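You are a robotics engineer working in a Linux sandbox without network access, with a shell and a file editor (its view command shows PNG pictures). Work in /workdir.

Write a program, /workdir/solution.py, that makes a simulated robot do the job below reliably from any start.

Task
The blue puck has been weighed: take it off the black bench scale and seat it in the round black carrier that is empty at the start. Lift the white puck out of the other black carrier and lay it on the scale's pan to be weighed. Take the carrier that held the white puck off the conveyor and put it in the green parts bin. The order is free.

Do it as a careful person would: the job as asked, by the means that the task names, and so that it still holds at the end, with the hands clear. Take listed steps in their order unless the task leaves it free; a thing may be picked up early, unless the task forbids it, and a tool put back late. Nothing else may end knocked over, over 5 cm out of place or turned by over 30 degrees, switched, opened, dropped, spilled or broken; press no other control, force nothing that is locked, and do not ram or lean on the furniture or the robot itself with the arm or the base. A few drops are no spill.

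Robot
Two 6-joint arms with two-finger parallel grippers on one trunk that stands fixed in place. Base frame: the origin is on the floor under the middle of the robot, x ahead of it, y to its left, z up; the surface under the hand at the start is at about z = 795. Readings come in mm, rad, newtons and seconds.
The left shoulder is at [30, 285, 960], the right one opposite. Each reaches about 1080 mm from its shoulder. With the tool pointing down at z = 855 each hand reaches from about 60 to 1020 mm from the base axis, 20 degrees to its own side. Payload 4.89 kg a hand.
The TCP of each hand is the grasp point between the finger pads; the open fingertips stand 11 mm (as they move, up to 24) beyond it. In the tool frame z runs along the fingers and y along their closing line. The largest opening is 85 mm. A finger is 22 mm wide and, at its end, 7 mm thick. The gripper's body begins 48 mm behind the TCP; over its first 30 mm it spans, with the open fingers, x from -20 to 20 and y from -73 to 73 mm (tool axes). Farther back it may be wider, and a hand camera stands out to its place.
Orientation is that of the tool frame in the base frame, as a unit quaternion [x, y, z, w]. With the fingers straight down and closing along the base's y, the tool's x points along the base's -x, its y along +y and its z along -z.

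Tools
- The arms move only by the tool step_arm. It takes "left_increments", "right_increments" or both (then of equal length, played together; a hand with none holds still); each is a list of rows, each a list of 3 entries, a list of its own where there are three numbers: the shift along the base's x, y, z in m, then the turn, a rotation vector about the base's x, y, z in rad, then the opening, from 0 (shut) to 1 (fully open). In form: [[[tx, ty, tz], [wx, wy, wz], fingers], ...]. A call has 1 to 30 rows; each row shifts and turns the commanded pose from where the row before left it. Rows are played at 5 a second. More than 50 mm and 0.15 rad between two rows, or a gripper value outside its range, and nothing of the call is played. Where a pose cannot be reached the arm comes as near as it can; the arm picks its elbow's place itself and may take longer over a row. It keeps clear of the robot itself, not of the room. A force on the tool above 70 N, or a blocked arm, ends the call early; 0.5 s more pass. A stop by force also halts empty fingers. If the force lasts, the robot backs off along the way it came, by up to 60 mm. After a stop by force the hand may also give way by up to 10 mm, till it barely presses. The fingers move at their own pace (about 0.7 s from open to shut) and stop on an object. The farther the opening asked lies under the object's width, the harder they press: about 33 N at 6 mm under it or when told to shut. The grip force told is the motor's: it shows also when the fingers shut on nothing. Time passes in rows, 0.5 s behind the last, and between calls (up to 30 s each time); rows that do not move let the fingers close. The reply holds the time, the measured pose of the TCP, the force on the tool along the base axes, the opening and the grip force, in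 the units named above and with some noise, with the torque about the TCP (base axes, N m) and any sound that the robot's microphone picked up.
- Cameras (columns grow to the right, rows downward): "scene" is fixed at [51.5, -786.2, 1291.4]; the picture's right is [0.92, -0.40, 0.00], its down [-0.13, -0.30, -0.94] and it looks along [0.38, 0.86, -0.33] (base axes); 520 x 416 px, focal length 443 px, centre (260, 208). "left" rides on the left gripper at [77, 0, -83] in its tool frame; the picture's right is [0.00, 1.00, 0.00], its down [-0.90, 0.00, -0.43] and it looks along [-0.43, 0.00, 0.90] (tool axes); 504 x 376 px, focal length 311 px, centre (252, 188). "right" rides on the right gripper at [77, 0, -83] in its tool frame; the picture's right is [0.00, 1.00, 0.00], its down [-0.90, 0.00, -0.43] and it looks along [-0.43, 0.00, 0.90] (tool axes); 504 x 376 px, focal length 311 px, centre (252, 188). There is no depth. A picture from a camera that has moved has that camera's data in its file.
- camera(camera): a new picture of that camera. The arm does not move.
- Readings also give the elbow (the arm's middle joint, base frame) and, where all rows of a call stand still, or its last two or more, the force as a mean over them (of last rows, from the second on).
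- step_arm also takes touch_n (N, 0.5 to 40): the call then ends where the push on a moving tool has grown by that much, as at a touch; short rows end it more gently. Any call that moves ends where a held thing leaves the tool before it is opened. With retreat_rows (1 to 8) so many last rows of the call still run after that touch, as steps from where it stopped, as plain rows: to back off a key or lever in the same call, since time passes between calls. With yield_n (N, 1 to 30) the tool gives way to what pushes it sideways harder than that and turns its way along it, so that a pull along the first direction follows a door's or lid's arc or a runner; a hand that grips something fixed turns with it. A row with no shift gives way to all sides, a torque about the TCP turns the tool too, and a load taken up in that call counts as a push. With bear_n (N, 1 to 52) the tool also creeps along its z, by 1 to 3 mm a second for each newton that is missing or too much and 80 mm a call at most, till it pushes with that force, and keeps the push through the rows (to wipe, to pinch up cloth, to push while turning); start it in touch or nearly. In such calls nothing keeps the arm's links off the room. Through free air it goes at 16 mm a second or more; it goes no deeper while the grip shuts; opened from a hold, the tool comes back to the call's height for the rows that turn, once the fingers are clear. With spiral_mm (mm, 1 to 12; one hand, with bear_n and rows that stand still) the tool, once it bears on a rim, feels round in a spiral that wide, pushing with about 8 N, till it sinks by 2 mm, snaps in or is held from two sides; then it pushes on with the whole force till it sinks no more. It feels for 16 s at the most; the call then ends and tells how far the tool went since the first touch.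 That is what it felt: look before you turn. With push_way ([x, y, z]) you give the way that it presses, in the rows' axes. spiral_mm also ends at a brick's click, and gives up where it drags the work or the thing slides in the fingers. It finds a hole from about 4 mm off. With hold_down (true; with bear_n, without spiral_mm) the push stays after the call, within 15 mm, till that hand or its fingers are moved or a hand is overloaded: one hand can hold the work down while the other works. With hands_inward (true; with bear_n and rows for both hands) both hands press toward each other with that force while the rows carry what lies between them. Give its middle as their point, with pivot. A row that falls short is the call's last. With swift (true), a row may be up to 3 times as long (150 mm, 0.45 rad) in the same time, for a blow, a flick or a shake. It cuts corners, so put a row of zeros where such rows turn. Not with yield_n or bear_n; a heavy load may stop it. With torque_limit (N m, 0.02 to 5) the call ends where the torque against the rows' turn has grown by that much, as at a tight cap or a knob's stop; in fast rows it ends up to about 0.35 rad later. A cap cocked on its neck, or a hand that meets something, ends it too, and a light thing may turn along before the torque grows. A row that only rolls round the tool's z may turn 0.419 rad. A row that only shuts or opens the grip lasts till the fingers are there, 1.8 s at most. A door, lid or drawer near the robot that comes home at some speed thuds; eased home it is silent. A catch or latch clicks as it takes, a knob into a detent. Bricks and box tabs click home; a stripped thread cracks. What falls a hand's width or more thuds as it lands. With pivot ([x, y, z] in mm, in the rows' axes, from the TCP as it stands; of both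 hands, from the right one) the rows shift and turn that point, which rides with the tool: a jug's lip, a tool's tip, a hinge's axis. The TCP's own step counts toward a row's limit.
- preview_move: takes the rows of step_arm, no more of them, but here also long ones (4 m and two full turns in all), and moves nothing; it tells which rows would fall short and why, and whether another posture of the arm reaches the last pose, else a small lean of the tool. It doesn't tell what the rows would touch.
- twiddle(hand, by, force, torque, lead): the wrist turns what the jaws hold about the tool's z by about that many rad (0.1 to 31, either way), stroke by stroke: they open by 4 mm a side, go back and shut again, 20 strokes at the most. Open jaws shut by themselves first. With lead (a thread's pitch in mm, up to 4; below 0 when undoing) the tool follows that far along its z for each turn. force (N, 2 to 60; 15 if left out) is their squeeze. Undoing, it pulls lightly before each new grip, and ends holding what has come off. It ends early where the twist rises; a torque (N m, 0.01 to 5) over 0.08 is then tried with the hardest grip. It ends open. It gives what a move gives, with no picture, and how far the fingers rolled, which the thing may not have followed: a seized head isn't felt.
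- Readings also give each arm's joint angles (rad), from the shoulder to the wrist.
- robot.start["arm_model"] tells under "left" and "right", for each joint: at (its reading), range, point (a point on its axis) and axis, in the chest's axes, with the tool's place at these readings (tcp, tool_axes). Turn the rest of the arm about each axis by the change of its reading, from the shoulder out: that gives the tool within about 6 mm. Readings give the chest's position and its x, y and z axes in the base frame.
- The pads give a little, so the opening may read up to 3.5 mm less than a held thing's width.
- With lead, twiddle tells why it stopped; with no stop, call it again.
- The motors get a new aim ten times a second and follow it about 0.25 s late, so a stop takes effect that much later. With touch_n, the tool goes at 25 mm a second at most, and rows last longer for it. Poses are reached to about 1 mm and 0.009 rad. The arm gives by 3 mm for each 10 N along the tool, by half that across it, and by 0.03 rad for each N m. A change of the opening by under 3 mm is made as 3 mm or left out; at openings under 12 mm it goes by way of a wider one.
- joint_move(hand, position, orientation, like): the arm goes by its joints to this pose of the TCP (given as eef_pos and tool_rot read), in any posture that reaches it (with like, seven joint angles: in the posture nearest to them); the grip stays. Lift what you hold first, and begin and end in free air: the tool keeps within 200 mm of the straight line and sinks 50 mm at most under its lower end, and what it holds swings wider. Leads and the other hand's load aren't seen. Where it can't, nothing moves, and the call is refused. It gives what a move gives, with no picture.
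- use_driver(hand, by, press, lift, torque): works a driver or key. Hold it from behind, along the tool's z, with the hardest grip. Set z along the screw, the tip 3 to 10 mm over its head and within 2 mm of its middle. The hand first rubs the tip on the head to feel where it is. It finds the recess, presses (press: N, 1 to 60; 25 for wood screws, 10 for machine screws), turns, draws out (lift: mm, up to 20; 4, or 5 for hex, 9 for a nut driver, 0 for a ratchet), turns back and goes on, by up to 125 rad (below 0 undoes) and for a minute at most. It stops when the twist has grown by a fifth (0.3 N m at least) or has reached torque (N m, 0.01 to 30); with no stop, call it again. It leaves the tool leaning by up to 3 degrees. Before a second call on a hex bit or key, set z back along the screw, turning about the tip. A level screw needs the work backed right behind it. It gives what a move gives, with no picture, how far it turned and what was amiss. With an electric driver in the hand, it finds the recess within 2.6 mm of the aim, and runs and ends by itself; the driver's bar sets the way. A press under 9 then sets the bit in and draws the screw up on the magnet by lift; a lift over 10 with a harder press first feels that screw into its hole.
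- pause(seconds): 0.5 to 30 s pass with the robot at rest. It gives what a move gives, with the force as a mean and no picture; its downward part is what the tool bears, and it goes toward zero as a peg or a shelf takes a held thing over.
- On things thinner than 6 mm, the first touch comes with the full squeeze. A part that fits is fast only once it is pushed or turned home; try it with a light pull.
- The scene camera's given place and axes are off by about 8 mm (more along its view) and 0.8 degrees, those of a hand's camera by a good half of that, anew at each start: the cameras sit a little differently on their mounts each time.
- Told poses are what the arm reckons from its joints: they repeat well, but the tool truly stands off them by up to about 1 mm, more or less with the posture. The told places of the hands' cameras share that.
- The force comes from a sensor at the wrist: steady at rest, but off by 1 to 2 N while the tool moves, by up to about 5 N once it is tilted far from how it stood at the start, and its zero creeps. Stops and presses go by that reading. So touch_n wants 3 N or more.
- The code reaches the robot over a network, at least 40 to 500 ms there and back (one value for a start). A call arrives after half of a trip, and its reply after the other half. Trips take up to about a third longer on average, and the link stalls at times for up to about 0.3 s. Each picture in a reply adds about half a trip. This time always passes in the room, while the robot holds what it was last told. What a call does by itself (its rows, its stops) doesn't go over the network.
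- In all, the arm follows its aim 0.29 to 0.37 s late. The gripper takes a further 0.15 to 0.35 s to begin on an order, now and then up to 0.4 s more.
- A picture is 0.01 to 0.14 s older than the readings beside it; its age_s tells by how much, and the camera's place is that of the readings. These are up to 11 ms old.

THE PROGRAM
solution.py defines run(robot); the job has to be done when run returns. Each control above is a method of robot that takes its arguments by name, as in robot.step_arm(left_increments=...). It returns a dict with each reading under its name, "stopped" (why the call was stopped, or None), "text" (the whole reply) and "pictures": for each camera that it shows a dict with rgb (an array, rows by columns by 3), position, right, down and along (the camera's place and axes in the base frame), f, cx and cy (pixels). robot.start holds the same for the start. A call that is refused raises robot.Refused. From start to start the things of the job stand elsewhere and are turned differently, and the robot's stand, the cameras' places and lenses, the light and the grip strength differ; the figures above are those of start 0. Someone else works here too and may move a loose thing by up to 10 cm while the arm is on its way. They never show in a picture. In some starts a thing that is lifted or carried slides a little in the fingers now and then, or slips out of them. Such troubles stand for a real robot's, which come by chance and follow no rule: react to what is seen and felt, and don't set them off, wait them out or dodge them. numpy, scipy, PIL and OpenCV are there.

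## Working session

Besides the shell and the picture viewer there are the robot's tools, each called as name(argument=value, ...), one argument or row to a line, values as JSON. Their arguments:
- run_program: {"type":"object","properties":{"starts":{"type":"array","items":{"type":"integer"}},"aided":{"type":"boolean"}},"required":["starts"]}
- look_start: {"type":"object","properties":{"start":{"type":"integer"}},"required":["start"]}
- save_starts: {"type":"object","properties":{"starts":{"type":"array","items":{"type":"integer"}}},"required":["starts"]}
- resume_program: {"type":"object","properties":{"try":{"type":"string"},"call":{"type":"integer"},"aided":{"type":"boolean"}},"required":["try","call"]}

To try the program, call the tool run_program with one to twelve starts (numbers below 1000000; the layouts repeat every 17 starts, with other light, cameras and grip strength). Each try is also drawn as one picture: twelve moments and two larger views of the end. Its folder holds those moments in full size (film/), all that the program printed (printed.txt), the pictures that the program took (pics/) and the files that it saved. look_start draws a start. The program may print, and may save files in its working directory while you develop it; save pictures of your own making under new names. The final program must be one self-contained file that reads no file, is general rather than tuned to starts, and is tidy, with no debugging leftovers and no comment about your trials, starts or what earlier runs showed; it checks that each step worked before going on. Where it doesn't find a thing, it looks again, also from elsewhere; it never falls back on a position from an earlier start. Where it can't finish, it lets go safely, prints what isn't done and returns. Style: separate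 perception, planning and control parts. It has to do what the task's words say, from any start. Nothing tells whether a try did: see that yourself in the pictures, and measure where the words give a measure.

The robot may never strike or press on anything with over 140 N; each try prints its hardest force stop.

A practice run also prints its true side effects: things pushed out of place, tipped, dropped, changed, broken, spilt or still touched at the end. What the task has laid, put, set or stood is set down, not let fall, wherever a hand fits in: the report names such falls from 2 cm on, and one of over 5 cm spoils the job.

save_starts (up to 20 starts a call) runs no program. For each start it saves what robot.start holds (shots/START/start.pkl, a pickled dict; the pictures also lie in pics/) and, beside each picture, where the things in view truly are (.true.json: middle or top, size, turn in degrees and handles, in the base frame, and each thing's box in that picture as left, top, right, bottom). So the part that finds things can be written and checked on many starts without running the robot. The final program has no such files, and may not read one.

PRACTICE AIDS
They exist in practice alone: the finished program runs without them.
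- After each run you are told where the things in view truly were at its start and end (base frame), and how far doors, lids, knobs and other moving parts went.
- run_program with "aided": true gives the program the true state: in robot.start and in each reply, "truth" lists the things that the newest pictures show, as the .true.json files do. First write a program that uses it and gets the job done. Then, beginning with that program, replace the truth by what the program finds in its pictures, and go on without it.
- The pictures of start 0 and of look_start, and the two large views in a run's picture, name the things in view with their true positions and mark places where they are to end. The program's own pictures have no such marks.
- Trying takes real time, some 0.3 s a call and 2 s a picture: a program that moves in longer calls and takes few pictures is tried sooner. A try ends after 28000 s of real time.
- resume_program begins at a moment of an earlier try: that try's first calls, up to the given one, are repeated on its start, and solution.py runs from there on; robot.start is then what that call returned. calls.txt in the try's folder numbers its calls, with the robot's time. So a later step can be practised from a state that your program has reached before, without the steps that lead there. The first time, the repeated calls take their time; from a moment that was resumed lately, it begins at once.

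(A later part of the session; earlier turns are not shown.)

run_program(
  starts=[158,159,160,161,162,163,164,165,166,167,168,169],
)

```text
start 158: the program ran to its end; ended at 241 s after 174 calls; force stops 0; side effects: none; picture: runs/076_start158/film.png
truly, at the start (base frame, mm): puck middle [588.0, -85.0, 822.0], turned -90.0 degrees; carrier top [688.0, -290.0, 803.0], turned 123.0 degrees; puck middle [896.0, 164.0, 963.0], turned -90.0 degrees; bench scale pan top [588.0, -85.0, 813.0], turned -90.0 degrees; puck carrier middle [896.0, 164.0, 952.0], turned -90.0 degrees; good bin top [485.0, 375.0, 799.0], turned -174.0 degrees; parts bin middle [485.0, 375.0, 857.0], turned -174.0 degrees; bench scale tare button middle [484.0, -140.0, 814.0], slid to -0.0 (shut 0.0, open 2.0)
truly, at the end (base frame, mm): puck middle [688.0, -290.0, 812.0], turned -95.0 degrees; carrier top [688.0, -290.0, 803.0], turned 123.0 degrees; puck middle [584.0, -85.0, 822.0], turned -96.0 degrees; bench scale pan top [588.0, -85.0, 813.0], turned -90.0 degrees; puck carrier middle [491.0, 402.0, 805.0], turned -26.0 degrees; good bin top [485.0, 375.0, 799.0], turned -174.0 degrees; stop button middle [789.0, -367.0, 874.0], slid to -0.0 (shut 0.0, open 4.0); start button middle [789.0, -305.0, 874.0], slid to -0.0 (shut 0.0, open 4.0); parts bin middle [485.0, 375.0, 857.0], turned -174.0 degrees; puck carrier middle [688.0, -290.0, 801.0], turned 123.0 degrees
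truly, parts that move: bench scale tare button slides from 0 (shut) to 2 (open) mm: -0 at the start, -0 to -0 on the way, -0 at the end; stop button slides from 0 (shut) to 4 (open) mm: -0 at the start, -0 to -0 on the way, -0 at the end; reset button slides from 0 (shut) to 4 (open) mm: -0 at the start, -0 to -0 on the way, -0 at the end; start button slides from 0 (shut) to 4 (open) mm: -0 at the start, -0 to -0 on the way, -0 at the end; direction switch turns from -30 (shut) to 30 (open) degrees: -30 at the start, -30 to -30 on the way, -30 at the end; camera hold switch turns from -30 (shut) to 30 (open) degrees: -30 at the start, -30 to -30 on the way, -30 at the end
Setback: the white puck slipped out of the fingers.
All three steps are done.

start 159: the program ran to its end; ended at 256 s after 219 calls; force stops 0; side effects: none; picture: runs/076_start159/film.png
truly, at the start (base frame, mm): puck middle [588.0, -85.0, 822.0], turned -90.0 degrees; carrier top [606.0, -272.0, 803.0], turned -81.0 degrees; puck middle [896.0, 164.0, 963.0], turned -90.0 degrees; bench scale pan top [588.0, -85.0, 813.0], turned -90.0 degrees; puck carrier middle [896.0, 164.0, 952.0], turned -90.0 degrees; good bin top [487.0, 167.0, 799.0], turned 57.0 degrees; parts bin middle [487.0, 167.0, 857.0], turned 57.0 degrees; bench scale tare button middle [484.0, -140.0, 814.0], slid to -0.0 (shut 0.0, open 2.0); bench scale middle [570.0, -85.0, 804.0], turned -90.0 degrees
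truly, at the end (base frame, mm): puck middle [606.0, -272.0, 812.0], turned -87.0 degrees; carrier top [606.0, -272.0, 803.0], turned -80.0 degrees; puck middle [586.0, -83.0, 822.0], turned -95.0 degrees; bench scale pan top [588.0, -85.0, 813.0], turned -90.0 degrees; puck carrier middle [468.0, 187.0, 805.0], turned 18.0 degrees; good bin top [487.0, 167.0, 799.0], turned 57.0 degrees; parts bin middle [487.0, 167.0, 857.0], turned 57.0 degrees; start button middle [789.0, -305.0, 874.0], slid to -0.0 (shut 0.0, open 4.0); puck carrier middle [606.0, -272.0, 801.0], turned -80.0 degrees
truly, parts that move: bench scale tare button slides from 0 (shut) to 2 (open) mm: -0 at the start, -0 to -0 on the way, -0 at the end; stop button slides from 0 (shut) to 4 (open) mm: -0 at the start, -0 to -0 on the way, -0 at the end; reset button slides from 0 (shut) to 4 (open) mm: -0 at the start, -0 to -0 on the way, -0 at the end; start button slides from 0 (shut) to 4 (open) mm: -0 at the start, -0 to -0 on the way, -0 at the end; direction switch turns from -30 (shut) to 30 (open) degrees: -30 at the start, -30 to -30 on the way, -30 at the end; camera hold switch turns from -30 (shut) to 30 (open) degrees: -30 at the start, -30 to -30 on the way, -30 at the end; speed dial turns from -60 (shut) to 60 (open) degrees: 0 at the start, 0 to 0 on the way, 0 at the end
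Setback: the conveyor's carrier slipped out of the fingers.
Setback: the conveyor's carrier slipped out of the fingers.
Setback: the conveyor's carrier slipped out of the fingers.
All three steps are done.

start 160: the program ran to its end; ended at 199 s after 153 calls; force stops 0; side effects: none; picture: runs/076_start160/film.png
truly, at the start (base frame, mm): puck middle [538.0, -35.0, 822.0], turned -90.0 degrees; carrier top [484.0, -203.0, 803.0], turned 0.0 degrees; puck middle [846.0, 214.0, 963.0], turned -90.0 degrees; bench scale pan top [538.0, -35.0, 813.0], turned -90.0 degrees; puck carrier middle [846.0, 214.0, 952.0], turned -90.0 degrees; good bin top [395.0, 380.0, 799.0], turned -2.0 degrees; parts bin middle [395.0, 380.0, 857.0], turned -2.0 degrees; bench scale tare button middle [434.0, -90.0, 814.0], slid to -0.0 (shut 0.0, open 2.0); puck carrier middle [484.0, -203.0, 801.0], turned 0.0 degrees
truly, at the end (base frame, mm): puck middle [484.0, -203.0, 812.0], turned -90.0 degrees; carrier top [484.0, -203.0, 803.0], turned 0.0 degrees; puck middle [538.0, -38.0, 822.0], turned -90.0 degrees; bench scale pan top [538.0, -35.0, 813.0], turned -90.0 degrees; puck carrier middle [404.0, 383.0, 805.0], turned -150.0 degrees; good bin top [395.0, 380.0, 799.0], turned -2.0 degrees; start button middle [739.0, -255.0, 874.0], slid to -0.0 (shut 0.0, open 4.0); parts bin middle [395.0, 380.0, 857.0], turned -2.0 degrees; puck carrier middle [484.0, -203.0, 801.0], turned 0.0 degrees
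truly, parts that move: bench scale tare button slides from 0 (shut) to 2 (open) mm: -0 at the start, -0 to -0 on the way, -0 at the end; stop button slides from 0 (shut) to 4 (open) mm: -0 at the start, -0 to -0 on the way, -0 at the end; reset button slides from 0 (shut) to 4 (open) mm: -0 at the start, -0 to -0 on the way, -0 at the end; start button slides from 0 (shut) to 4 (open) mm: -0 at the start, -0 to -0 on the way, -0 at the end; jog button slides from 0 (shut) to 4 (open) mm: -0 at the start, -0 to -0 on the way, -0 at the end; direction switch turns from -30 (shut) to 30 (open) degrees: -30 at the start, -30 to -30 on the way, -30 at the end; camera hold switch turns from -30 (shut) to 30 (open) degrees: -30 at the start, -30 to -30 on the way, -30 at the end; speed dial turns from -60 (shut) to 60 (open) degrees: 0 at the start, 0 to 0 on the way, 0 at the end
All three steps are done.

start 161: the program ran to its end; ended at 180 s after 153 calls; force stops 0; side effects: none; picture: runs/076_start161/film.png
truly, at the start (base frame, mm): puck middle [538.0, -85.0, 822.0], turned -90.0 degrees; carrier top [576.0, -272.0, 803.0], turned -52.0 degrees; puck middle [846.0, 164.0, 963.0], turned -90.0 degrees; bench scale pan top [538.0, -85.0, 813.0], turned -90.0 degrees; puck carrier middle [846.0, 164.0, 952.0], turned -90.0 degrees; good bin top [470.0, 171.0, 799.0], turned 16.0 degrees; start button middle [739.0, -305.0, 874.0], slid to -0.0 (shut 0.0, open 4.0); parts bin middle [470.0, 171.0, 857.0], turned 16.0 degrees; stop button middle [739.0, -367.0, 874.0], slid to -0.0 (shut 0.0, open 4.0); puck carrier middle [576.0, -272.0, 801.0], turned -52.0 degrees; reset button middle [739.0, -429.0, 874.0], slid to -0.0 (shut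 0.0, open 4.0); bench scale tare button middle [434.0, -140.0, 814.0], slid to -0.0 (shut 0.0, open 2.0); direction switch middle [840.0, -320.0, 881.0], turned to -30.0 degrees (shut -30.0, open 30.0); jog button middle [739.0, -491.0, 874.0], slid to -0.0 (shut 0.0, open 4.0); bench scale middle [520.0, -85.0, 804.0], turned -90.0 degrees; camera hold switch middle [840.0, -415.0, 881.0], turned to -30.0 degrees (shut -30.0, open 30.0)
truly, at the end (base frame, mm): puck middle [576.0, -272.0, 812.0], turned -90.0 degrees; carrier top [576.0, -272.0, 803.0], turned -52.0 degrees; puck middle [537.0, -81.0, 822.0], turned -90.0 degrees; bench scale pan top [538.0, -85.0, 813.0], turned -90.0 degrees; puck carrier middle [475.0, 175.0, 805.0], turned -134.0 degrees; good bin top [470.0, 171.0, 799.0], turned 16.0 degrees; parts bin middle [470.0, 171.0, 857.0], turned 16.0 degrees; stop button middle [739.0, -367.0, 874.0], slid to -0.0 (shut 0.0, open 4.0); start button middle [739.0, -305.0, 874.0], slid to -0.0 (shut 0.0, open 4.0); puck carrier middle [576.0, -272.0, 801.0], turned -52.0 degrees
truly, parts that move: start button slides from 0 (shut) to 4 (open) mm: -0 at the start, -0 to -0 on the way, -0 at the end; stop button slides from 0 (shut) to 4 (open) mm: -0 at the start, -0 to -0 on the way, -0 at the end; reset button slides from 0 (shut) to 4 (open) mm: -0 at the start, -0 to -0 on the way, -0 at the end; bench scale tare button slides from 0 (shut) to 2 (open) mm: -0 at the start, -0 to -0 on the way, -0 at the end; direction switch turns from -30 (shut) to 30 (open) degrees: -30 at the start, -30 to -30 on the way, -30 at the end; jog button slides from 0 (shut) to 4 (open) mm: -0 at the start, -0 to -0 on the way, -0 at the end; camera hold switch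 turns from -30 (shut) to 30 (open) degrees: -30 at the start, -30 to -30 on the way, -30 at the end; zero button slides from 0 (shut) to 4 (open) mm: -0 at the start, -0 to -0 on the way, -0 at the end
All three steps are done.

start 162: the program ran to its end; ended at 185 s after 151 calls; force stops 0; side effects: none; picture: runs/076_start162/film.png
truly, at the start (base frame, mm): puck middle [538.0, -135.0, 822.0], turned -90.0 degrees; carrier top [523.0, -397.0, 803.0], turned 95.0 degrees; puck middle [846.0, 114.0, 963.0], turned -90.0 degrees; bench scale pan top [538.0, -135.0, 813.0], turned -90.0 degrees; puck carrier middle [846.0, 114.0, 952.0], turned -90.0 degrees; good bin top [384.0, 289.0, 799.0], turned -122.0 degrees; bench scale tare button middle [434.0, -190.0, 814.0], slid to -0.0 (shut 0.0, open 2.0); puck carrier middle [523.0, -397.0, 801.0], turned 95.0 degrees; start button middle [739.0, -355.0, 874.0], slid to -0.0 (shut 0.0, open 4.0); bench scale middle [520.0, -135.0, 804.0], turned -90.0 degrees; stop button middle [739.0, -417.0, 874.0], slid to -0.0 (shut 0.0, open 4.0); parts bin middle [384.0, 289.0, 857.0], turned -122.0 degrees; reset button middle [739.0, -479.0, 874.0], slid to -0.0 (shut 0.0, open 4.0)
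truly, at the end (base frame, mm): puck middle [522.0, -397.0, 812.0], turned -90.0 degrees; carrier top [523.0, -397.0, 803.0], turned 95.0 degrees; puck middle [539.0, -135.0, 822.0], turned -90.0 degrees; bench scale pan top [538.0, -135.0, 813.0], turned -90.0 degrees; puck carrier middle [398.0, 285.0, 805.0], turned -92.0 degrees; good bin top [384.0, 289.0, 799.0], turned -122.0 degrees; stop button middle [739.0, -417.0, 874.0], slid to -0.0 (shut 0.0, open 4.0); reset button middle [739.0, -479.0, 874.0], slid to -0.0 (shut 0.0, open 4.0); parts bin middle [384.0, 289.0, 857.0], turned -122.0 degrees; start button middle [739.0, -355.0, 874.0], slid to -0.0 (shut 0.0, open 4.0); jog button middle [739.0, -541.0, 874.0], slid to -0.0 (shut 0.0, open 4.0); puck carrier middle [523.0, -397.0, 801.0], turned 95.0 degrees; read button middle [739.0, -603.0, 874.0], slid to -0.0 (shut 0.0, open 4.0)
truly, parts that move: bench scale tare button slides from 0 (shut) to 2 (open) mm: -0 at the start, -0 to -0 on the way, -0 at the end; start button slides from 0 (shut) to 4 (open) mm: -0 at the start, -0 to -0 on the way, -0 at the end; stop button slides from 0 (shut) to 4 (open) mm: -0 at the start, -0 to -0 on the way, -0 at the end; reset button slides from 0 (shut) to 4 (open) mm: -0 at the start, -0 to -0 on the way, -0 at the end; jog button slides from 0 (shut) to 4 (open) mm: -0 at the start, -0 to -0 on the way, -0 at the end; read button slides from 0 (shut) to 4 (open) mm: -0 at the start, -0 to -0 on the way, -0 at the end; direction switch turns from -30 (shut) to 30 (open) degrees: -30 at the start, -30 to -30 on the way, -30 at the end; camera hold switch turns from -30 (shut) to 30 (open) degrees: -30 at the start, -30 to -30 on the way, -30 at the end
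All three steps are done.

start 163: the program ran to its end; ended at 205 s after 153 calls; force stops 0; side effects: none; picture: runs/076_start163/film.png
truly, at the start (base frame, mm): puck middle [538.0, -135.0, 822.0], turned -90.0 degrees; carrier top [458.0, -299.0, 803.0], turned -67.0 degrees; puck middle [846.0, 114.0, 963.0], turned -90.0 degrees; bench scale pan top [538.0, -135.0, 813.0], turned -90.0 degrees; puck carrier middle [846.0, 114.0, 952.0], turned -90.0 degrees; good bin top [356.0, 312.0, 799.0], turned -134.0 degrees; parts bin middle [356.0, 312.0, 857.0], turned -134.0 degrees; bench scale tare button middle [434.0, -190.0, 814.0], slid to -0.0 (shut 0.0, open 2.0)
truly, at the end (base frame, mm): puck middle [458.0, -299.0, 812.0], turned -90.0 degrees; carrier top [458.0, -299.0, 803.0], turned -67.0 degrees; puck middle [539.0, -139.0, 822.0], turned -90.0 degrees; bench scale pan top [538.0, -135.0, 813.0], turned -90.0 degrees; puck carrier middle [348.0, 328.0, 805.0], turned -102.0 degrees; good bin top [356.0, 312.0, 799.0], turned -134.0 degrees; start button middle [739.0, -355.0, 874.0], slid to -0.0 (shut 0.0, open 4.0); parts bin middle [356.0, 312.0, 857.0], turned -134.0 degrees; puck carrier middle [458.0, -299.0, 801.0], turned -67.0 degrees
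truly, parts that move: bench scale tare button slides from 0 (shut) to 2 (open) mm: -0 at the start, -0 to -0 on the way, -0 at the end; stop button slides from 0 (shut) to 4 (open) mm: -0 at the start, -0 to -0 on the way, -0 at the end; start button slides from 0 (shut) to 4 (open) mm: -0 at the start, -0 to -0 on the way, -0 at the end; read button slides from 0 (shut) to 4 (open) mm: -0 at the start, -0 to -0 on the way, -0 at the end; direction switch turns from -30 (shut) to 30 (open) degrees: -30 at the start, -30 to -30 on the way, -30 at the end; camera hold switch turns from -30 (shut) to 30 (open) degrees: -30 at the start, -30 to -30 on the way, -30 at the end; speed dial turns from -60 (shut) to 60 (open) degrees: 0 at the start, 0 to 0 on the way, 0 at the end; reset button slides from 0 (shut) to 4 (open) mm: -0 at the start, -0 to -0 on the way, -0 at the end
All three steps are done.

start 164: the program ran to its end; ended at 206 s after 176 calls; force stops 0; side effects: none; picture: runs/076_start164/film.png
truly, at the start (base frame, mm): puck middle [488.0, -135.0, 822.0], turned -90.0 degrees; carrier top [504.0, -310.0, 803.0], turned 121.0 degrees; puck middle [796.0, 114.0, 963.0], turned -90.0 degrees; bench scale pan top [488.0, -135.0, 813.0], turned -90.0 degrees; puck carrier middle [796.0, 114.0, 952.0], turned -90.0 degrees; good bin top [411.0, 295.0, 799.0], turned 46.0 degrees; parts bin middle [411.0, 295.0, 857.0], turned 46.0 degrees; bench scale tare button middle [384.0, -190.0, 814.0], slid to -0.0 (shut 0.0, open 2.0)
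truly, at the end (base frame, mm): puck middle [504.0, -310.0, 812.0], turned -90.0 degrees; carrier top [504.0, -310.0, 803.0], turned 121.0 degrees; puck middle [487.0, -135.0, 822.0], turned -87.0 degrees; bench scale pan top [488.0, -135.0, 813.0], turned -90.0 degrees; puck carrier middle [394.0, 318.0, 805.0], turned 5.0 degrees; good bin top [411.0, 295.0, 799.0], turned 46.0 degrees; start button middle [689.0, -355.0, 874.0], slid to -0.0 (shut 0.0, open 4.0); parts bin middle [411.0, 295.0, 857.0], turned 46.0 degrees; puck carrier middle [504.0, -310.0, 801.0], turned 121.0 degrees
truly, parts that move: bench scale tare button slides from 0 (shut) to 2 (open) mm: -0 at the start, -0 to -0 on the way, -0 at the end; stop button slides from 0 (shut) to 4 (open) mm: -0 at the start, -0 to -0 on the way, -0 at the end; start button slides from 0 (shut) to 4 (open) mm: -0 at the start, -0 to -0 on the way, -0 at the end; jog button slides from 0 (shut) to 4 (open) mm: -0 at the start, -0 to -0 on the way, -0 at the end; read button slides from 0 (shut) to 4 (open) mm: -0 at the start, -0 to -0 on the way, -0 at the end; direction switch turns from -30 (shut) to 30 (open) degrees: -30 at the start, -30 to -30 on the way, -30 at the end; camera hold switch turns from -30 (shut) to 30 (open) degrees: -30 at the start, -30 to -30 on the way, -30 at the end; reset button slides from 0 (shut) to 4 (open) mm: -0 at the start, -0 to -0 on the way, -0 at the end
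Setback: the conveyor's carrier slipped out of the fingers.
All three steps are done.

start 165: the program ran to its end; ended at 182 s after 159 calls; force stops 0; side effects: none; picture: runs/076_start165/film.png
truly, at the start (base frame, mm): puck middle [588.0, -135.0, 822.0], turned -90.0 degrees; carrier top [504.0, -365.0, 803.0], turned -120.0 degrees; puck middle [896.0, 114.0, 963.0], turned -90.0 degrees; bench scale pan top [588.0, -135.0, 813.0], turned -90.0 degrees; puck carrier middle [896.0, 114.0, 952.0], turned -90.0 degrees; good bin top [428.0, 137.0, 799.0], turned -125.0 degrees; parts bin middle [428.0, 137.0, 857.0], turned -125.0 degrees; bench scale middle [570.0, -135.0, 804.0], turned -90.0 degrees; bench scale tare button middle [484.0, -190.0, 814.0], slid to -0.0 (shut 0.0, open 2.0)
truly, at the end (base frame, mm): puck middle [504.0, -365.0, 812.0], turned -90.0 degrees; carrier top [504.0, -365.0, 803.0], turned -120.0 degrees; puck middle [592.0, -134.0, 822.0], turned -90.0 degrees; bench scale pan top [588.0, -135.0, 813.0], turned -90.0 degrees; puck carrier middle [421.0, 148.0, 805.0], turned 24.0 degrees; good bin top [428.0, 137.0, 799.0], turned -125.0 degrees; parts bin middle [428.0, 137.0, 857.0], turned -125.0 degrees; start button middle [789.0, -355.0, 874.0], slid to -0.0 (shut 0.0, open 4.0); puck carrier middle [504.0, -365.0, 801.0], turned -120.0 degrees
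truly, parts that move: bench scale tare button slides from 0 (shut) to 2 (open) mm: -0 at the start, -0 to -0 on the way, -0 at the end; stop button slides from 0 (shut) to 4 (open) mm: -0 at the start, -0 to -0 on the way, -0 at the end; start button slides from 0 (shut) to 4 (open) mm: -0 at the start, -0 to -0 on the way, -0 at the end; read button slides from 0 (shut) to 4 (open) mm: -0 at the start, -0 to -0 on the way, -0 at the end; zero button slides from 0 (shut) to 4 (open) mm: -0 at the start, -0 to -0 on the way, -0 at the end
All three steps are done.

start 166: the program ran to its end; ended at 206 s after 152 calls; force stops 0; side effects: none; picture: runs/076_start166/film.png
truly, at the start (base frame, mm): puck middle [588.0, -35.0, 822.0], turned -90.0 degrees; carrier top [640.0, -208.0, 803.0], turned -153.0 degrees; puck middle [896.0, 214.0, 963.0], turned -90.0 degrees; bench scale pan top [588.0, -35.0, 813.0], turned -90.0 degrees; puck carrier middle [896.0, 214.0, 952.0], turned -90.0 degrees; good bin top [500.0, 422.0, 799.0], turned -72.0 degrees; bench scale tare button middle [484.0, -90.0, 814.0], slid to -0.0 (shut 0.0, open 2.0)
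truly, at the end (base frame, mm): puck middle [640.0, -208.0, 812.0], turned -90.0 degrees; carrier top [640.0, -208.0, 803.0], turned -153.0 degrees; puck middle [587.0, -36.0, 822.0], turned -90.0 degrees; bench scale pan top [588.0, -35.0, 813.0], turned -90.0 degrees; puck carrier middle [501.0, 416.0, 805.0], turned -104.0 degrees; good bin top [500.0, 422.0, 799.0], turned -72.0 degrees; parts bin middle [500.0, 422.0, 857.0], turned -72.0 degrees; start button middle [789.0, -255.0, 874.0], slid to -0.0 (shut 0.0, open 4.0); puck carrier middle [640.0, -208.0, 801.0], turned -153.0 degrees
truly, parts that move: bench scale tare button slides from 0 (shut) to 2 (open) mm: -0 at the start, -0 to -0 on the way, -0 at the end; stop button slides from 0 (shut) to 4 (open) mm: -0 at the start, -0 to -0 on the way, -0 at the end; reset button slides from 0 (shut) to 4 (open) mm: -0 at the start, -0 to -0 on the way, -0 at the end; start button slides from 0 (shut) to 4 (open) mm: -0 at the start, -0 to -0 on the way, -0 at the end; jog button slides from 0 (shut) to 4 (open) mm: -0 at the start, -0 to -0 on the way, -0 at the end; speed dial turns from -60 (shut) to 60 (open) degrees: 0 at the start, 0 to 0 on the way, 0 at the end
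All three steps are done.

start 167: the program ran to its end; ended at 196 s after 158 calls; force stops 0; side effects: none; picture: runs/076_start167/film.png
truly, at the start (base frame, mm): puck middle [588.0, -85.0, 822.0], turned -90.0 degrees; carrier top [605.0, -278.0, 803.0], turned 99.0 degrees; puck middle [896.0, 164.0, 963.0], turned -90.0 degrees; bench scale pan top [588.0, -85.0, 813.0], turned -90.0 degrees; puck carrier middle [896.0, 164.0, 952.0], turned -90.0 degrees; good bin top [537.0, 370.0, 799.0], turned 21.0 degrees; bench scale tare button middle [484.0, -140.0, 814.0], slid to -0.0 (shut 0.0, open 2.0)
truly, at the end (base frame, mm): puck middle [605.0, -278.0, 812.0], turned -90.0 degrees; carrier top [605.0, -278.0, 803.0], turned 99.0 degrees; puck middle [586.0, -86.0, 822.0], turned -90.0 degrees; bench scale pan top [588.0, -85.0, 813.0], turned -90.0 degrees; puck carrier middle [557.0, 346.0, 805.0], turned -128.0 degrees; good bin top [537.0, 370.0, 799.0], turned 21.0 degrees; stop button middle [789.0, -367.0, 874.0], slid to -0.0 (shut 0.0, open 4.0); parts bin middle [537.0, 370.0, 857.0], turned 21.0 degrees; start button middle [789.0, -305.0, 874.0], slid to -0.0 (shut 0.0, open 4.0); puck carrier middle [605.0, -278.0, 801.0], turned 99.0 degrees
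truly, parts that move: bench scale tare button slides from 0 (shut) to 2 (open) mm: -0 at the start, -0 to -0 on the way, -0 at the end; reset button slides from 0 (shut) to 4 (open) mm: -0 at the start, -0 to -0 on the way, -0 at the end; stop button slides from 0 (shut) to 4 (open) mm: -0 at the start, -0 to -0 on the way, -0 at the end; start button slides from 0 (shut) to 4 (open) mm: -0 at the start, -0 to -0 on the way, -0 at the end; direction switch turns from -30 (shut) to 30 (open) degrees: -30 at the start, -30 to -30 on the way, -30 at the end; camera hold switch turns from -30 (shut) to 30 (open) degrees: -30 at the start, -30 to -30 on the way, -30 at the end; speed dial turns from -60 (shut) to 60 (open) degrees: 0 at the start, 0 to 0 on the way, 0 at the end
All three steps are done.

start 168: the program ran to its end; ended at 195 s after 176 calls; force stops 0; side effects: none; picture: runs/076_start168/film.png
truly, at the start (base frame, mm): puck middle [588.0, -135.0, 822.0], turned -90.0 degrees; carrier top [370.0, -190.0, 803.0], turned -78.0 degrees; puck middle [896.0, 114.0, 963.0], turned -90.0 degrees; bench scale pan top [588.0, -135.0, 813.0], turned -90.0 degrees; puck carrier middle [896.0, 114.0, 952.0], turned -90.0 degrees; good bin top [414.0, 150.0, 799.0], turned 107.0 degrees; parts bin middle [414.0, 150.0, 857.0], turned 107.0 degrees; bench scale tare button middle [484.0, -190.0, 814.0], slid to -0.0 (shut 0.0, open 2.0); puck carrier middle [370.0, -190.0, 801.0], turned -78.0 degrees; bench scale middle [570.0, -135.0, 804.0], turned -90.0 degrees
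truly, at the end (base frame, mm): puck middle [370.0, -190.0, 812.0], turned -90.0 degrees; carrier top [370.0, -190.0, 803.0], turned -78.0 degrees; puck middle [583.0, -133.0, 822.0], turned -90.0 degrees; bench scale pan top [588.0, -135.0, 813.0], turned -90.0 degrees; puck carrier middle [413.0, 148.0, 805.0], turned -162.0 degrees; good bin top [414.0, 150.0, 799.0], turned 106.0 degrees; start button middle [789.0, -355.0, 874.0], slid to -0.0 (shut 0.0, open 4.0); parts bin middle [414.0, 150.0, 857.0], turned 106.0 degrees
truly, parts that move: bench scale tare button slides from 0 (shut) to 2 (open) mm: -0 at the start, -0 to -0 on the way, -0 at the end; stop button slides from 0 (shut) to 4 (open) mm: -0 at the start, -0 to -0 on the way, -0 at the end; start button slides from 0 (shut) to 4 (open) mm: -0 at the start, -0 to -0 on the way, -0 at the end; reset button slides from 0 (shut) to 4 (open) mm: -0 at the start, -0 to -0 on the way, -0 at the end
All three steps are done.

start 169: the program ran to its end; ended at 184 s after 152 calls; force stops 0; side effects: none; picture: runs/076_start169/film.png
truly, at the start (base frame, mm): puck middle [488.0, -135.0, 822.0], turned -90.0 degrees; carrier top [423.0, -389.0, 803.0], turned 54.0 degrees; puck middle [796.0, 114.0, 963.0], turned -90.0 degrees; bench scale pan top [488.0, -135.0, 813.0], turned -90.0 degrees; puck carrier middle [796.0, 114.0, 952.0], turned -90.0 degrees; parts bin middle [304.0, 110.0, 857.0], turned -143.0 degrees; start button middle [689.0, -355.0, 874.0], slid to -0.0 (shut 0.0, open 4.0); stop button middle [689.0, -417.0, 874.0], slid to -0.0 (shut 0.0, open 4.0); reset button middle [689.0, -479.0, 874.0], slid to -0.0 (shut 0.0, open 4.0); puck carrier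 middle [423.0, -389.0, 801.0], turned 54.0 degrees
truly, at the end (base frame, mm): puck middle [422.0, -389.0, 812.0], turned -90.0 degrees; carrier top [423.0, -389.0, 803.0], turned 54.0 degrees; puck middle [489.0, -137.0, 822.0], turned -90.0 degrees; bench scale pan top [488.0, -135.0, 813.0], turned -90.0 degrees; puck carrier middle [311.0, 110.0, 805.0], turned 6.0 degrees; good bin top [304.0, 110.0, 799.0], turned -143.0 degrees; reset button middle [689.0, -479.0, 874.0], slid to -0.0 (shut 0.0, open 4.0); start button middle [689.0, -355.0, 874.0], slid to -0.0 (shut 0.0, open 4.0); parts bin middle [304.0, 110.0, 857.0], turned -143.0 degrees; puck carrier middle [423.0, -389.0, 801.0], turned 54.0 degrees
truly, parts that move: start button slides from 0 (shut) to 4 (open) mm: -0 at the start, -0 to -0 on the way, -0 at the end; stop button slides from 0 (shut) to 4 (open) mm: -0 at the start, -0 to -0 on the way, -0 at the end; reset button slides from 0 (shut) to 4 (open) mm: -0 at the start, -0 to -0 on the way, -0 at the end; bench scale tare button slides from 0 (shut) to 2 (open) mm: -0 at the start, -0 to -0 on the way, -0 at the end; jog button slides from 0 (shut) to 4 (open) mm: -0 at the start, -0 to -0 on the way, -0 at the end; read button slides from 0 (shut) to 4 (open) mm: -0 at the start, -0 to -0 on the way, -0 at the end; direction switch turns from -30 (shut) to 30 (open) degrees: -30 at the start, -30 to -30 on the way, -30 at the end; camera hold switch turns from -30 (shut) to 30 (open) degrees: -30 at the start, -30 to -30 on the way, -30 at the end
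All three steps are done.
```

```bash
cd /workdir; grep -n "left " runs/076_start165/log.txt | sed -n 5,40p | cut -c1-170; cat dev/wrap.py
```

```text
13:15 preview left left hand would fall short: row 3, 4, 5 (row 3: joint 3 at its end (1 is at the shoulder); short by 35.0 mm and 0.0 rad; no clear posture reaches the 
14:17 t16.9 left 8  [746.0, 161.5, 1215.9] yaw 0 tip 12 F [-0.1, 0.3, -0.3] o 85.2 
15:19 PIC 3 left [746.0, 161.2, 1215.8]  | 
17:20 preview left left hand would fall short: row 2, 3, 4 (row 2: joint 3 at its end (1 is at the shoulder); short by 81.0 mm and 0.105 rad; no clear posture reaches th
18:21 preview left left hand would fall short: row 3 (row 3: joint 3 at its end (1 is at the shoulder); short by 23.0 mm and 0.0 rad; no clear posture reaches the last p
19:23 t21.3 left 3  [810.7, 114.6, 1145.5] yaw 0 tip 25 F [-0.4, -0.7, -0.4] o 85.2 
20:25 PIC 4 left [811.2, 114.6, 1145.7]  | 
22:27 t26.1 left 14  [574.8, 176.2, 1207.5] yaw -90 tip 29 F [2.9, 0.9, -0.2] o 85.2 
51:63 preview left left hand would fall short: row 3, 4, 5 (row 3: joint 3 at its end (1 is at the shoulder); short by 66.0 mm and 0.332 rad; no clear posture reaches th
52:64 preview left left hand would fall short: row 5 (row 5: joint 3 at its end (1 is at the shoulder); short by 23.0 mm and 0.0 rad; no clear posture reaches the last p
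53:66 t69.4 left 14  [811.0, 113.9, 1145.1] yaw 0 tip 25 F [0.1, -0.3, -0.7] o 85.2 
54:68 PIC 11 left [811.0, 114.0, 1144.6]  | 
56:69 preview left left hand would fall short: row 2, 4 (row 2: joint 3 at its end (1 is at the shoulder); short by 16.0 mm and 0.052 rad; no clear posture reaches the l
57:70 preview left left hand would fall short: row 2, 4 (row 2: joint 3 at its end (1 is at the shoulder); short by 15.0 mm and 0.052 rad; no clear posture reaches the l
58:71 preview left left hand would fall short: row 2, 4 (row 2: joint 3 at its end (1 is at the shoulder); short by 17.0 mm and 0.052 rad; no clear posture reaches the l
59:73 t72.8 left 4  [887.4, 114.1, 1007.4] yaw 0 tip 12 F [-0.7, -0.1, 0.2] o 85.2 
60:75 PIC 12 left [887.4, 114.2, 1007.1]  | 
62:76 t74.9 left 1  [887.0, 113.6, 1007.9] yaw 0 tip 12 F [0.0, 0.3, 0.0] o 85.2 
63:77 t78.1 left 12 {'touch_n': 4.0} [894.4, 114.1, 974.5] yaw 0 tip 12 F [-0.1, 0.0, -0.4] o 85.2 
64:78 t80.3 left 1  [894.1, 114.0, 974.8] yaw 0 tip 12 F [0.6, -0.4, 2.1] o 75.9 
65:79 t81.4 left 2  [894.4, 114.4, 993.6] yaw 0 tip 12 F [0.3, 0.1, -2.2] o 75.9 
66:81 t88.9 left 30  [641.2, -51.3, 856.6] yaw 0 tip 12 F [-0.1, -0.2, -1.5] o 75.9 
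67:82 t90.7 left 5  [589.2, -133.0, 856.1] yaw 0 tip 12 F [0.6, -0.3, -1.6] o 75.9 
70:86 PIC 14 left [589.4, -133.0, 856.3] held [0.5, -0.0, 13.2] tilt 12 sup 0.89 | 
71:87 t95.5 left 6 {'touch_n': 4.0} [590.0, -133.4, 834.5] yaw 0 tip 12 F [0.2, -0.6, 0.7] o 75.9 stopped in row 6 (left hand): the force on the tool changed by as much a
72:88 t96.7 left 1  [589.2, -133.1, 834.2] yaw 0 tip 12 F [0.1, 0.2, -0.1] o 84.9 
73:89 t98.0 left 3  [589.2, -133.2, 868.3] yaw 0 tip 12 F [0.5, -0.3, -0.6] o 84.9 
74:91 t99.7 left 4  [589.8, -131.7, 1025.6] yaw 0 tip 0 F [0.5, -0.1, 0.1] o 84.9 
75:93 PIC 15 left [589.9, -131.9, 1025.8]  | 
77:95 t102.2 left 2  [542.2, -129.6, 1095.0] yaw 0 tip 0 F [0.5, -0.4, 0.2] o 84.9 
78:97 PIC 16 left [542.3, -129.5, 1094.9]  | 
80:98 preview left left hand would fall short: row 3, 4, 5 (row 3: joint 3 at its end (1 is at the shoulder); short by 137.0 mm and 0.0 rad; no clear posture reaches the
81:99 preview left left hand would fall short: row 5 (row 5: joint 3 at its end (1 is at the shoulder); short by 12.0 mm and 0.0 rad; no clear posture reaches the last p
82:101 t106.5 left 9  [811.5, 114.3, 1133.5] yaw 0 tip 25 F [-0.3, -0.4, -1.2] o 84.9 
83:103 PIC 17 left [810.8, 114.1, 1134.2]  | 
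85:104 t110.2 left 1  [810.8, 114.0, 1134.2] yaw 0 tip 25 F [-0.8, -0.6, -1.0] o 25.5 


# ---- development wrapper ----
import pickle as _pk, time as _tm, traceback as _tb, sys as _sys
_log = open('log.txt', 'w')
def _L(*a): _log.write(' '.join(str(x) for x in a) + '\n'); _log.flush()
_print = print
def print(*a): _print(*a); _L('PRINT', *a)
def _r(x, n=0): return np.round(x, n).tolist() if n else np.round(x).astype(int).tolist()
def _d(t):
    if t is None: return None
    if isinstance(t, Disc): return f'{_r(t.centre,1)} tilt {np.degrees(t.tilt):.0f} sup {t.support:.2f}'
    return f'{_r(t.origin,1)} yaw {np.degrees(t.yaw):.1f}'
class _Proxy:
    def __init__(s, r): s._r = r; s.start = r.start; s.Refused = r.Refused; s.n = 0; s.calls = 0; s.truth = []; s.t = 0
    def resumed(s):
        s.start = dict(s._r.pause(seconds=0.5)); s.start['pictures'] = {h: s._r.camera(camera=h)['pictures'][h] for h in ('left', 'right')}; return s
    def __getattr__(s, name):
        f = getattr(s._r, name)
        def g(**k):
            s.calls += 1
            try: rep = f(**k)
            except Exception as e: _L(s.calls, name, 'EXC', e); raise
            s.t = rep.get('time', s.t)
            h = 'left' if 'left_increments' in k else 'right'
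            if name == 'camera':
                s.truth = rep.get('truth', [])
            elif name == 'preview_move':
                if 'every row is in reach' not in rep['text']: _L(s.calls, 'preview', h, rep['text'][:150].replace('\n', ' '))
            elif name == 'step_arm':
                for h in ('left', 'right'):
                    if h + '_increments' not in k: continue
                    R = Rotation.from_quat(rep[h + '_tool_rot']).as_matrix()
                    _L(s.calls, f't{s.t}', h, len(k[h + '_increments']), {a: b for a, b in k.items() if 'incr' not in a} or '', rep[h + '_eef_pos'], 'yaw', _r(np.degrees(tool_yaw(Pose(0, R)))), 'tip', _r(np.degrees(np.arccos(min(1, -R[2, 2])))), 'F', rep[h + '_wrist_force'], 'o', rep[h + '_opening'], (rep['stopped'] or '')[:80])
            elif k.get('seconds') != 0.5: _L(s.calls, name, k, (rep.get('stopped') or '')[:80])
            return rep
        return g
_look = Arm.look
def _look2(s):
    v = _look(s); P = s.robot
    _pk.dump(dict(picture=v.picture, tool=(v.tool.origin, v.tool.axes), mount=(s.mount.origin, s.mount.axes), opening=v.opening, truth=P.truth, hand=s.name, hidden=np.packbits(v.hidden)), open(f'v{P.n:03d}.pkl', 'wb'))
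    _L(P.calls, 'PIC', P.n, s.name, _r(s.pose.origin, 1), ('held ' + _d(s.load)) if s.load is not None else '', '|', ' '.join(f"{t['name'].replace('puck carrier','K').replace('parts bin','bin').replace('bench scale','S')}{_r(t.get('centre', t.get('top')))}{t.get('tilt') or ''}" for t in P.truth if t['name'] in ('puck', 'puck carrier', 'carrier', 'parts bin', 'bench scale')))
    P.n += 1
    return v
Arm.look = _look2
_spot = Room.spot
def _spot2(s, v, name):
    t = _tm.process_time(); ok = _spot(s, v, name); _L('   spot', name, _d(s.things[name]) if ok else None, f'{_tm.process_time()-t:.1f}s'); return ok
Room.spot = _spot2
_run = run
def run(robot):
    try: _run(_Proxy(robot))
    except Exception: print(_tb.format_exc()[-900:])
    import resource; _L('MAXRSS', resource.getrusage(resource.RUSAGE_SELF).ru_maxrss // 1000, 'cpu', _tm.process_time())
```

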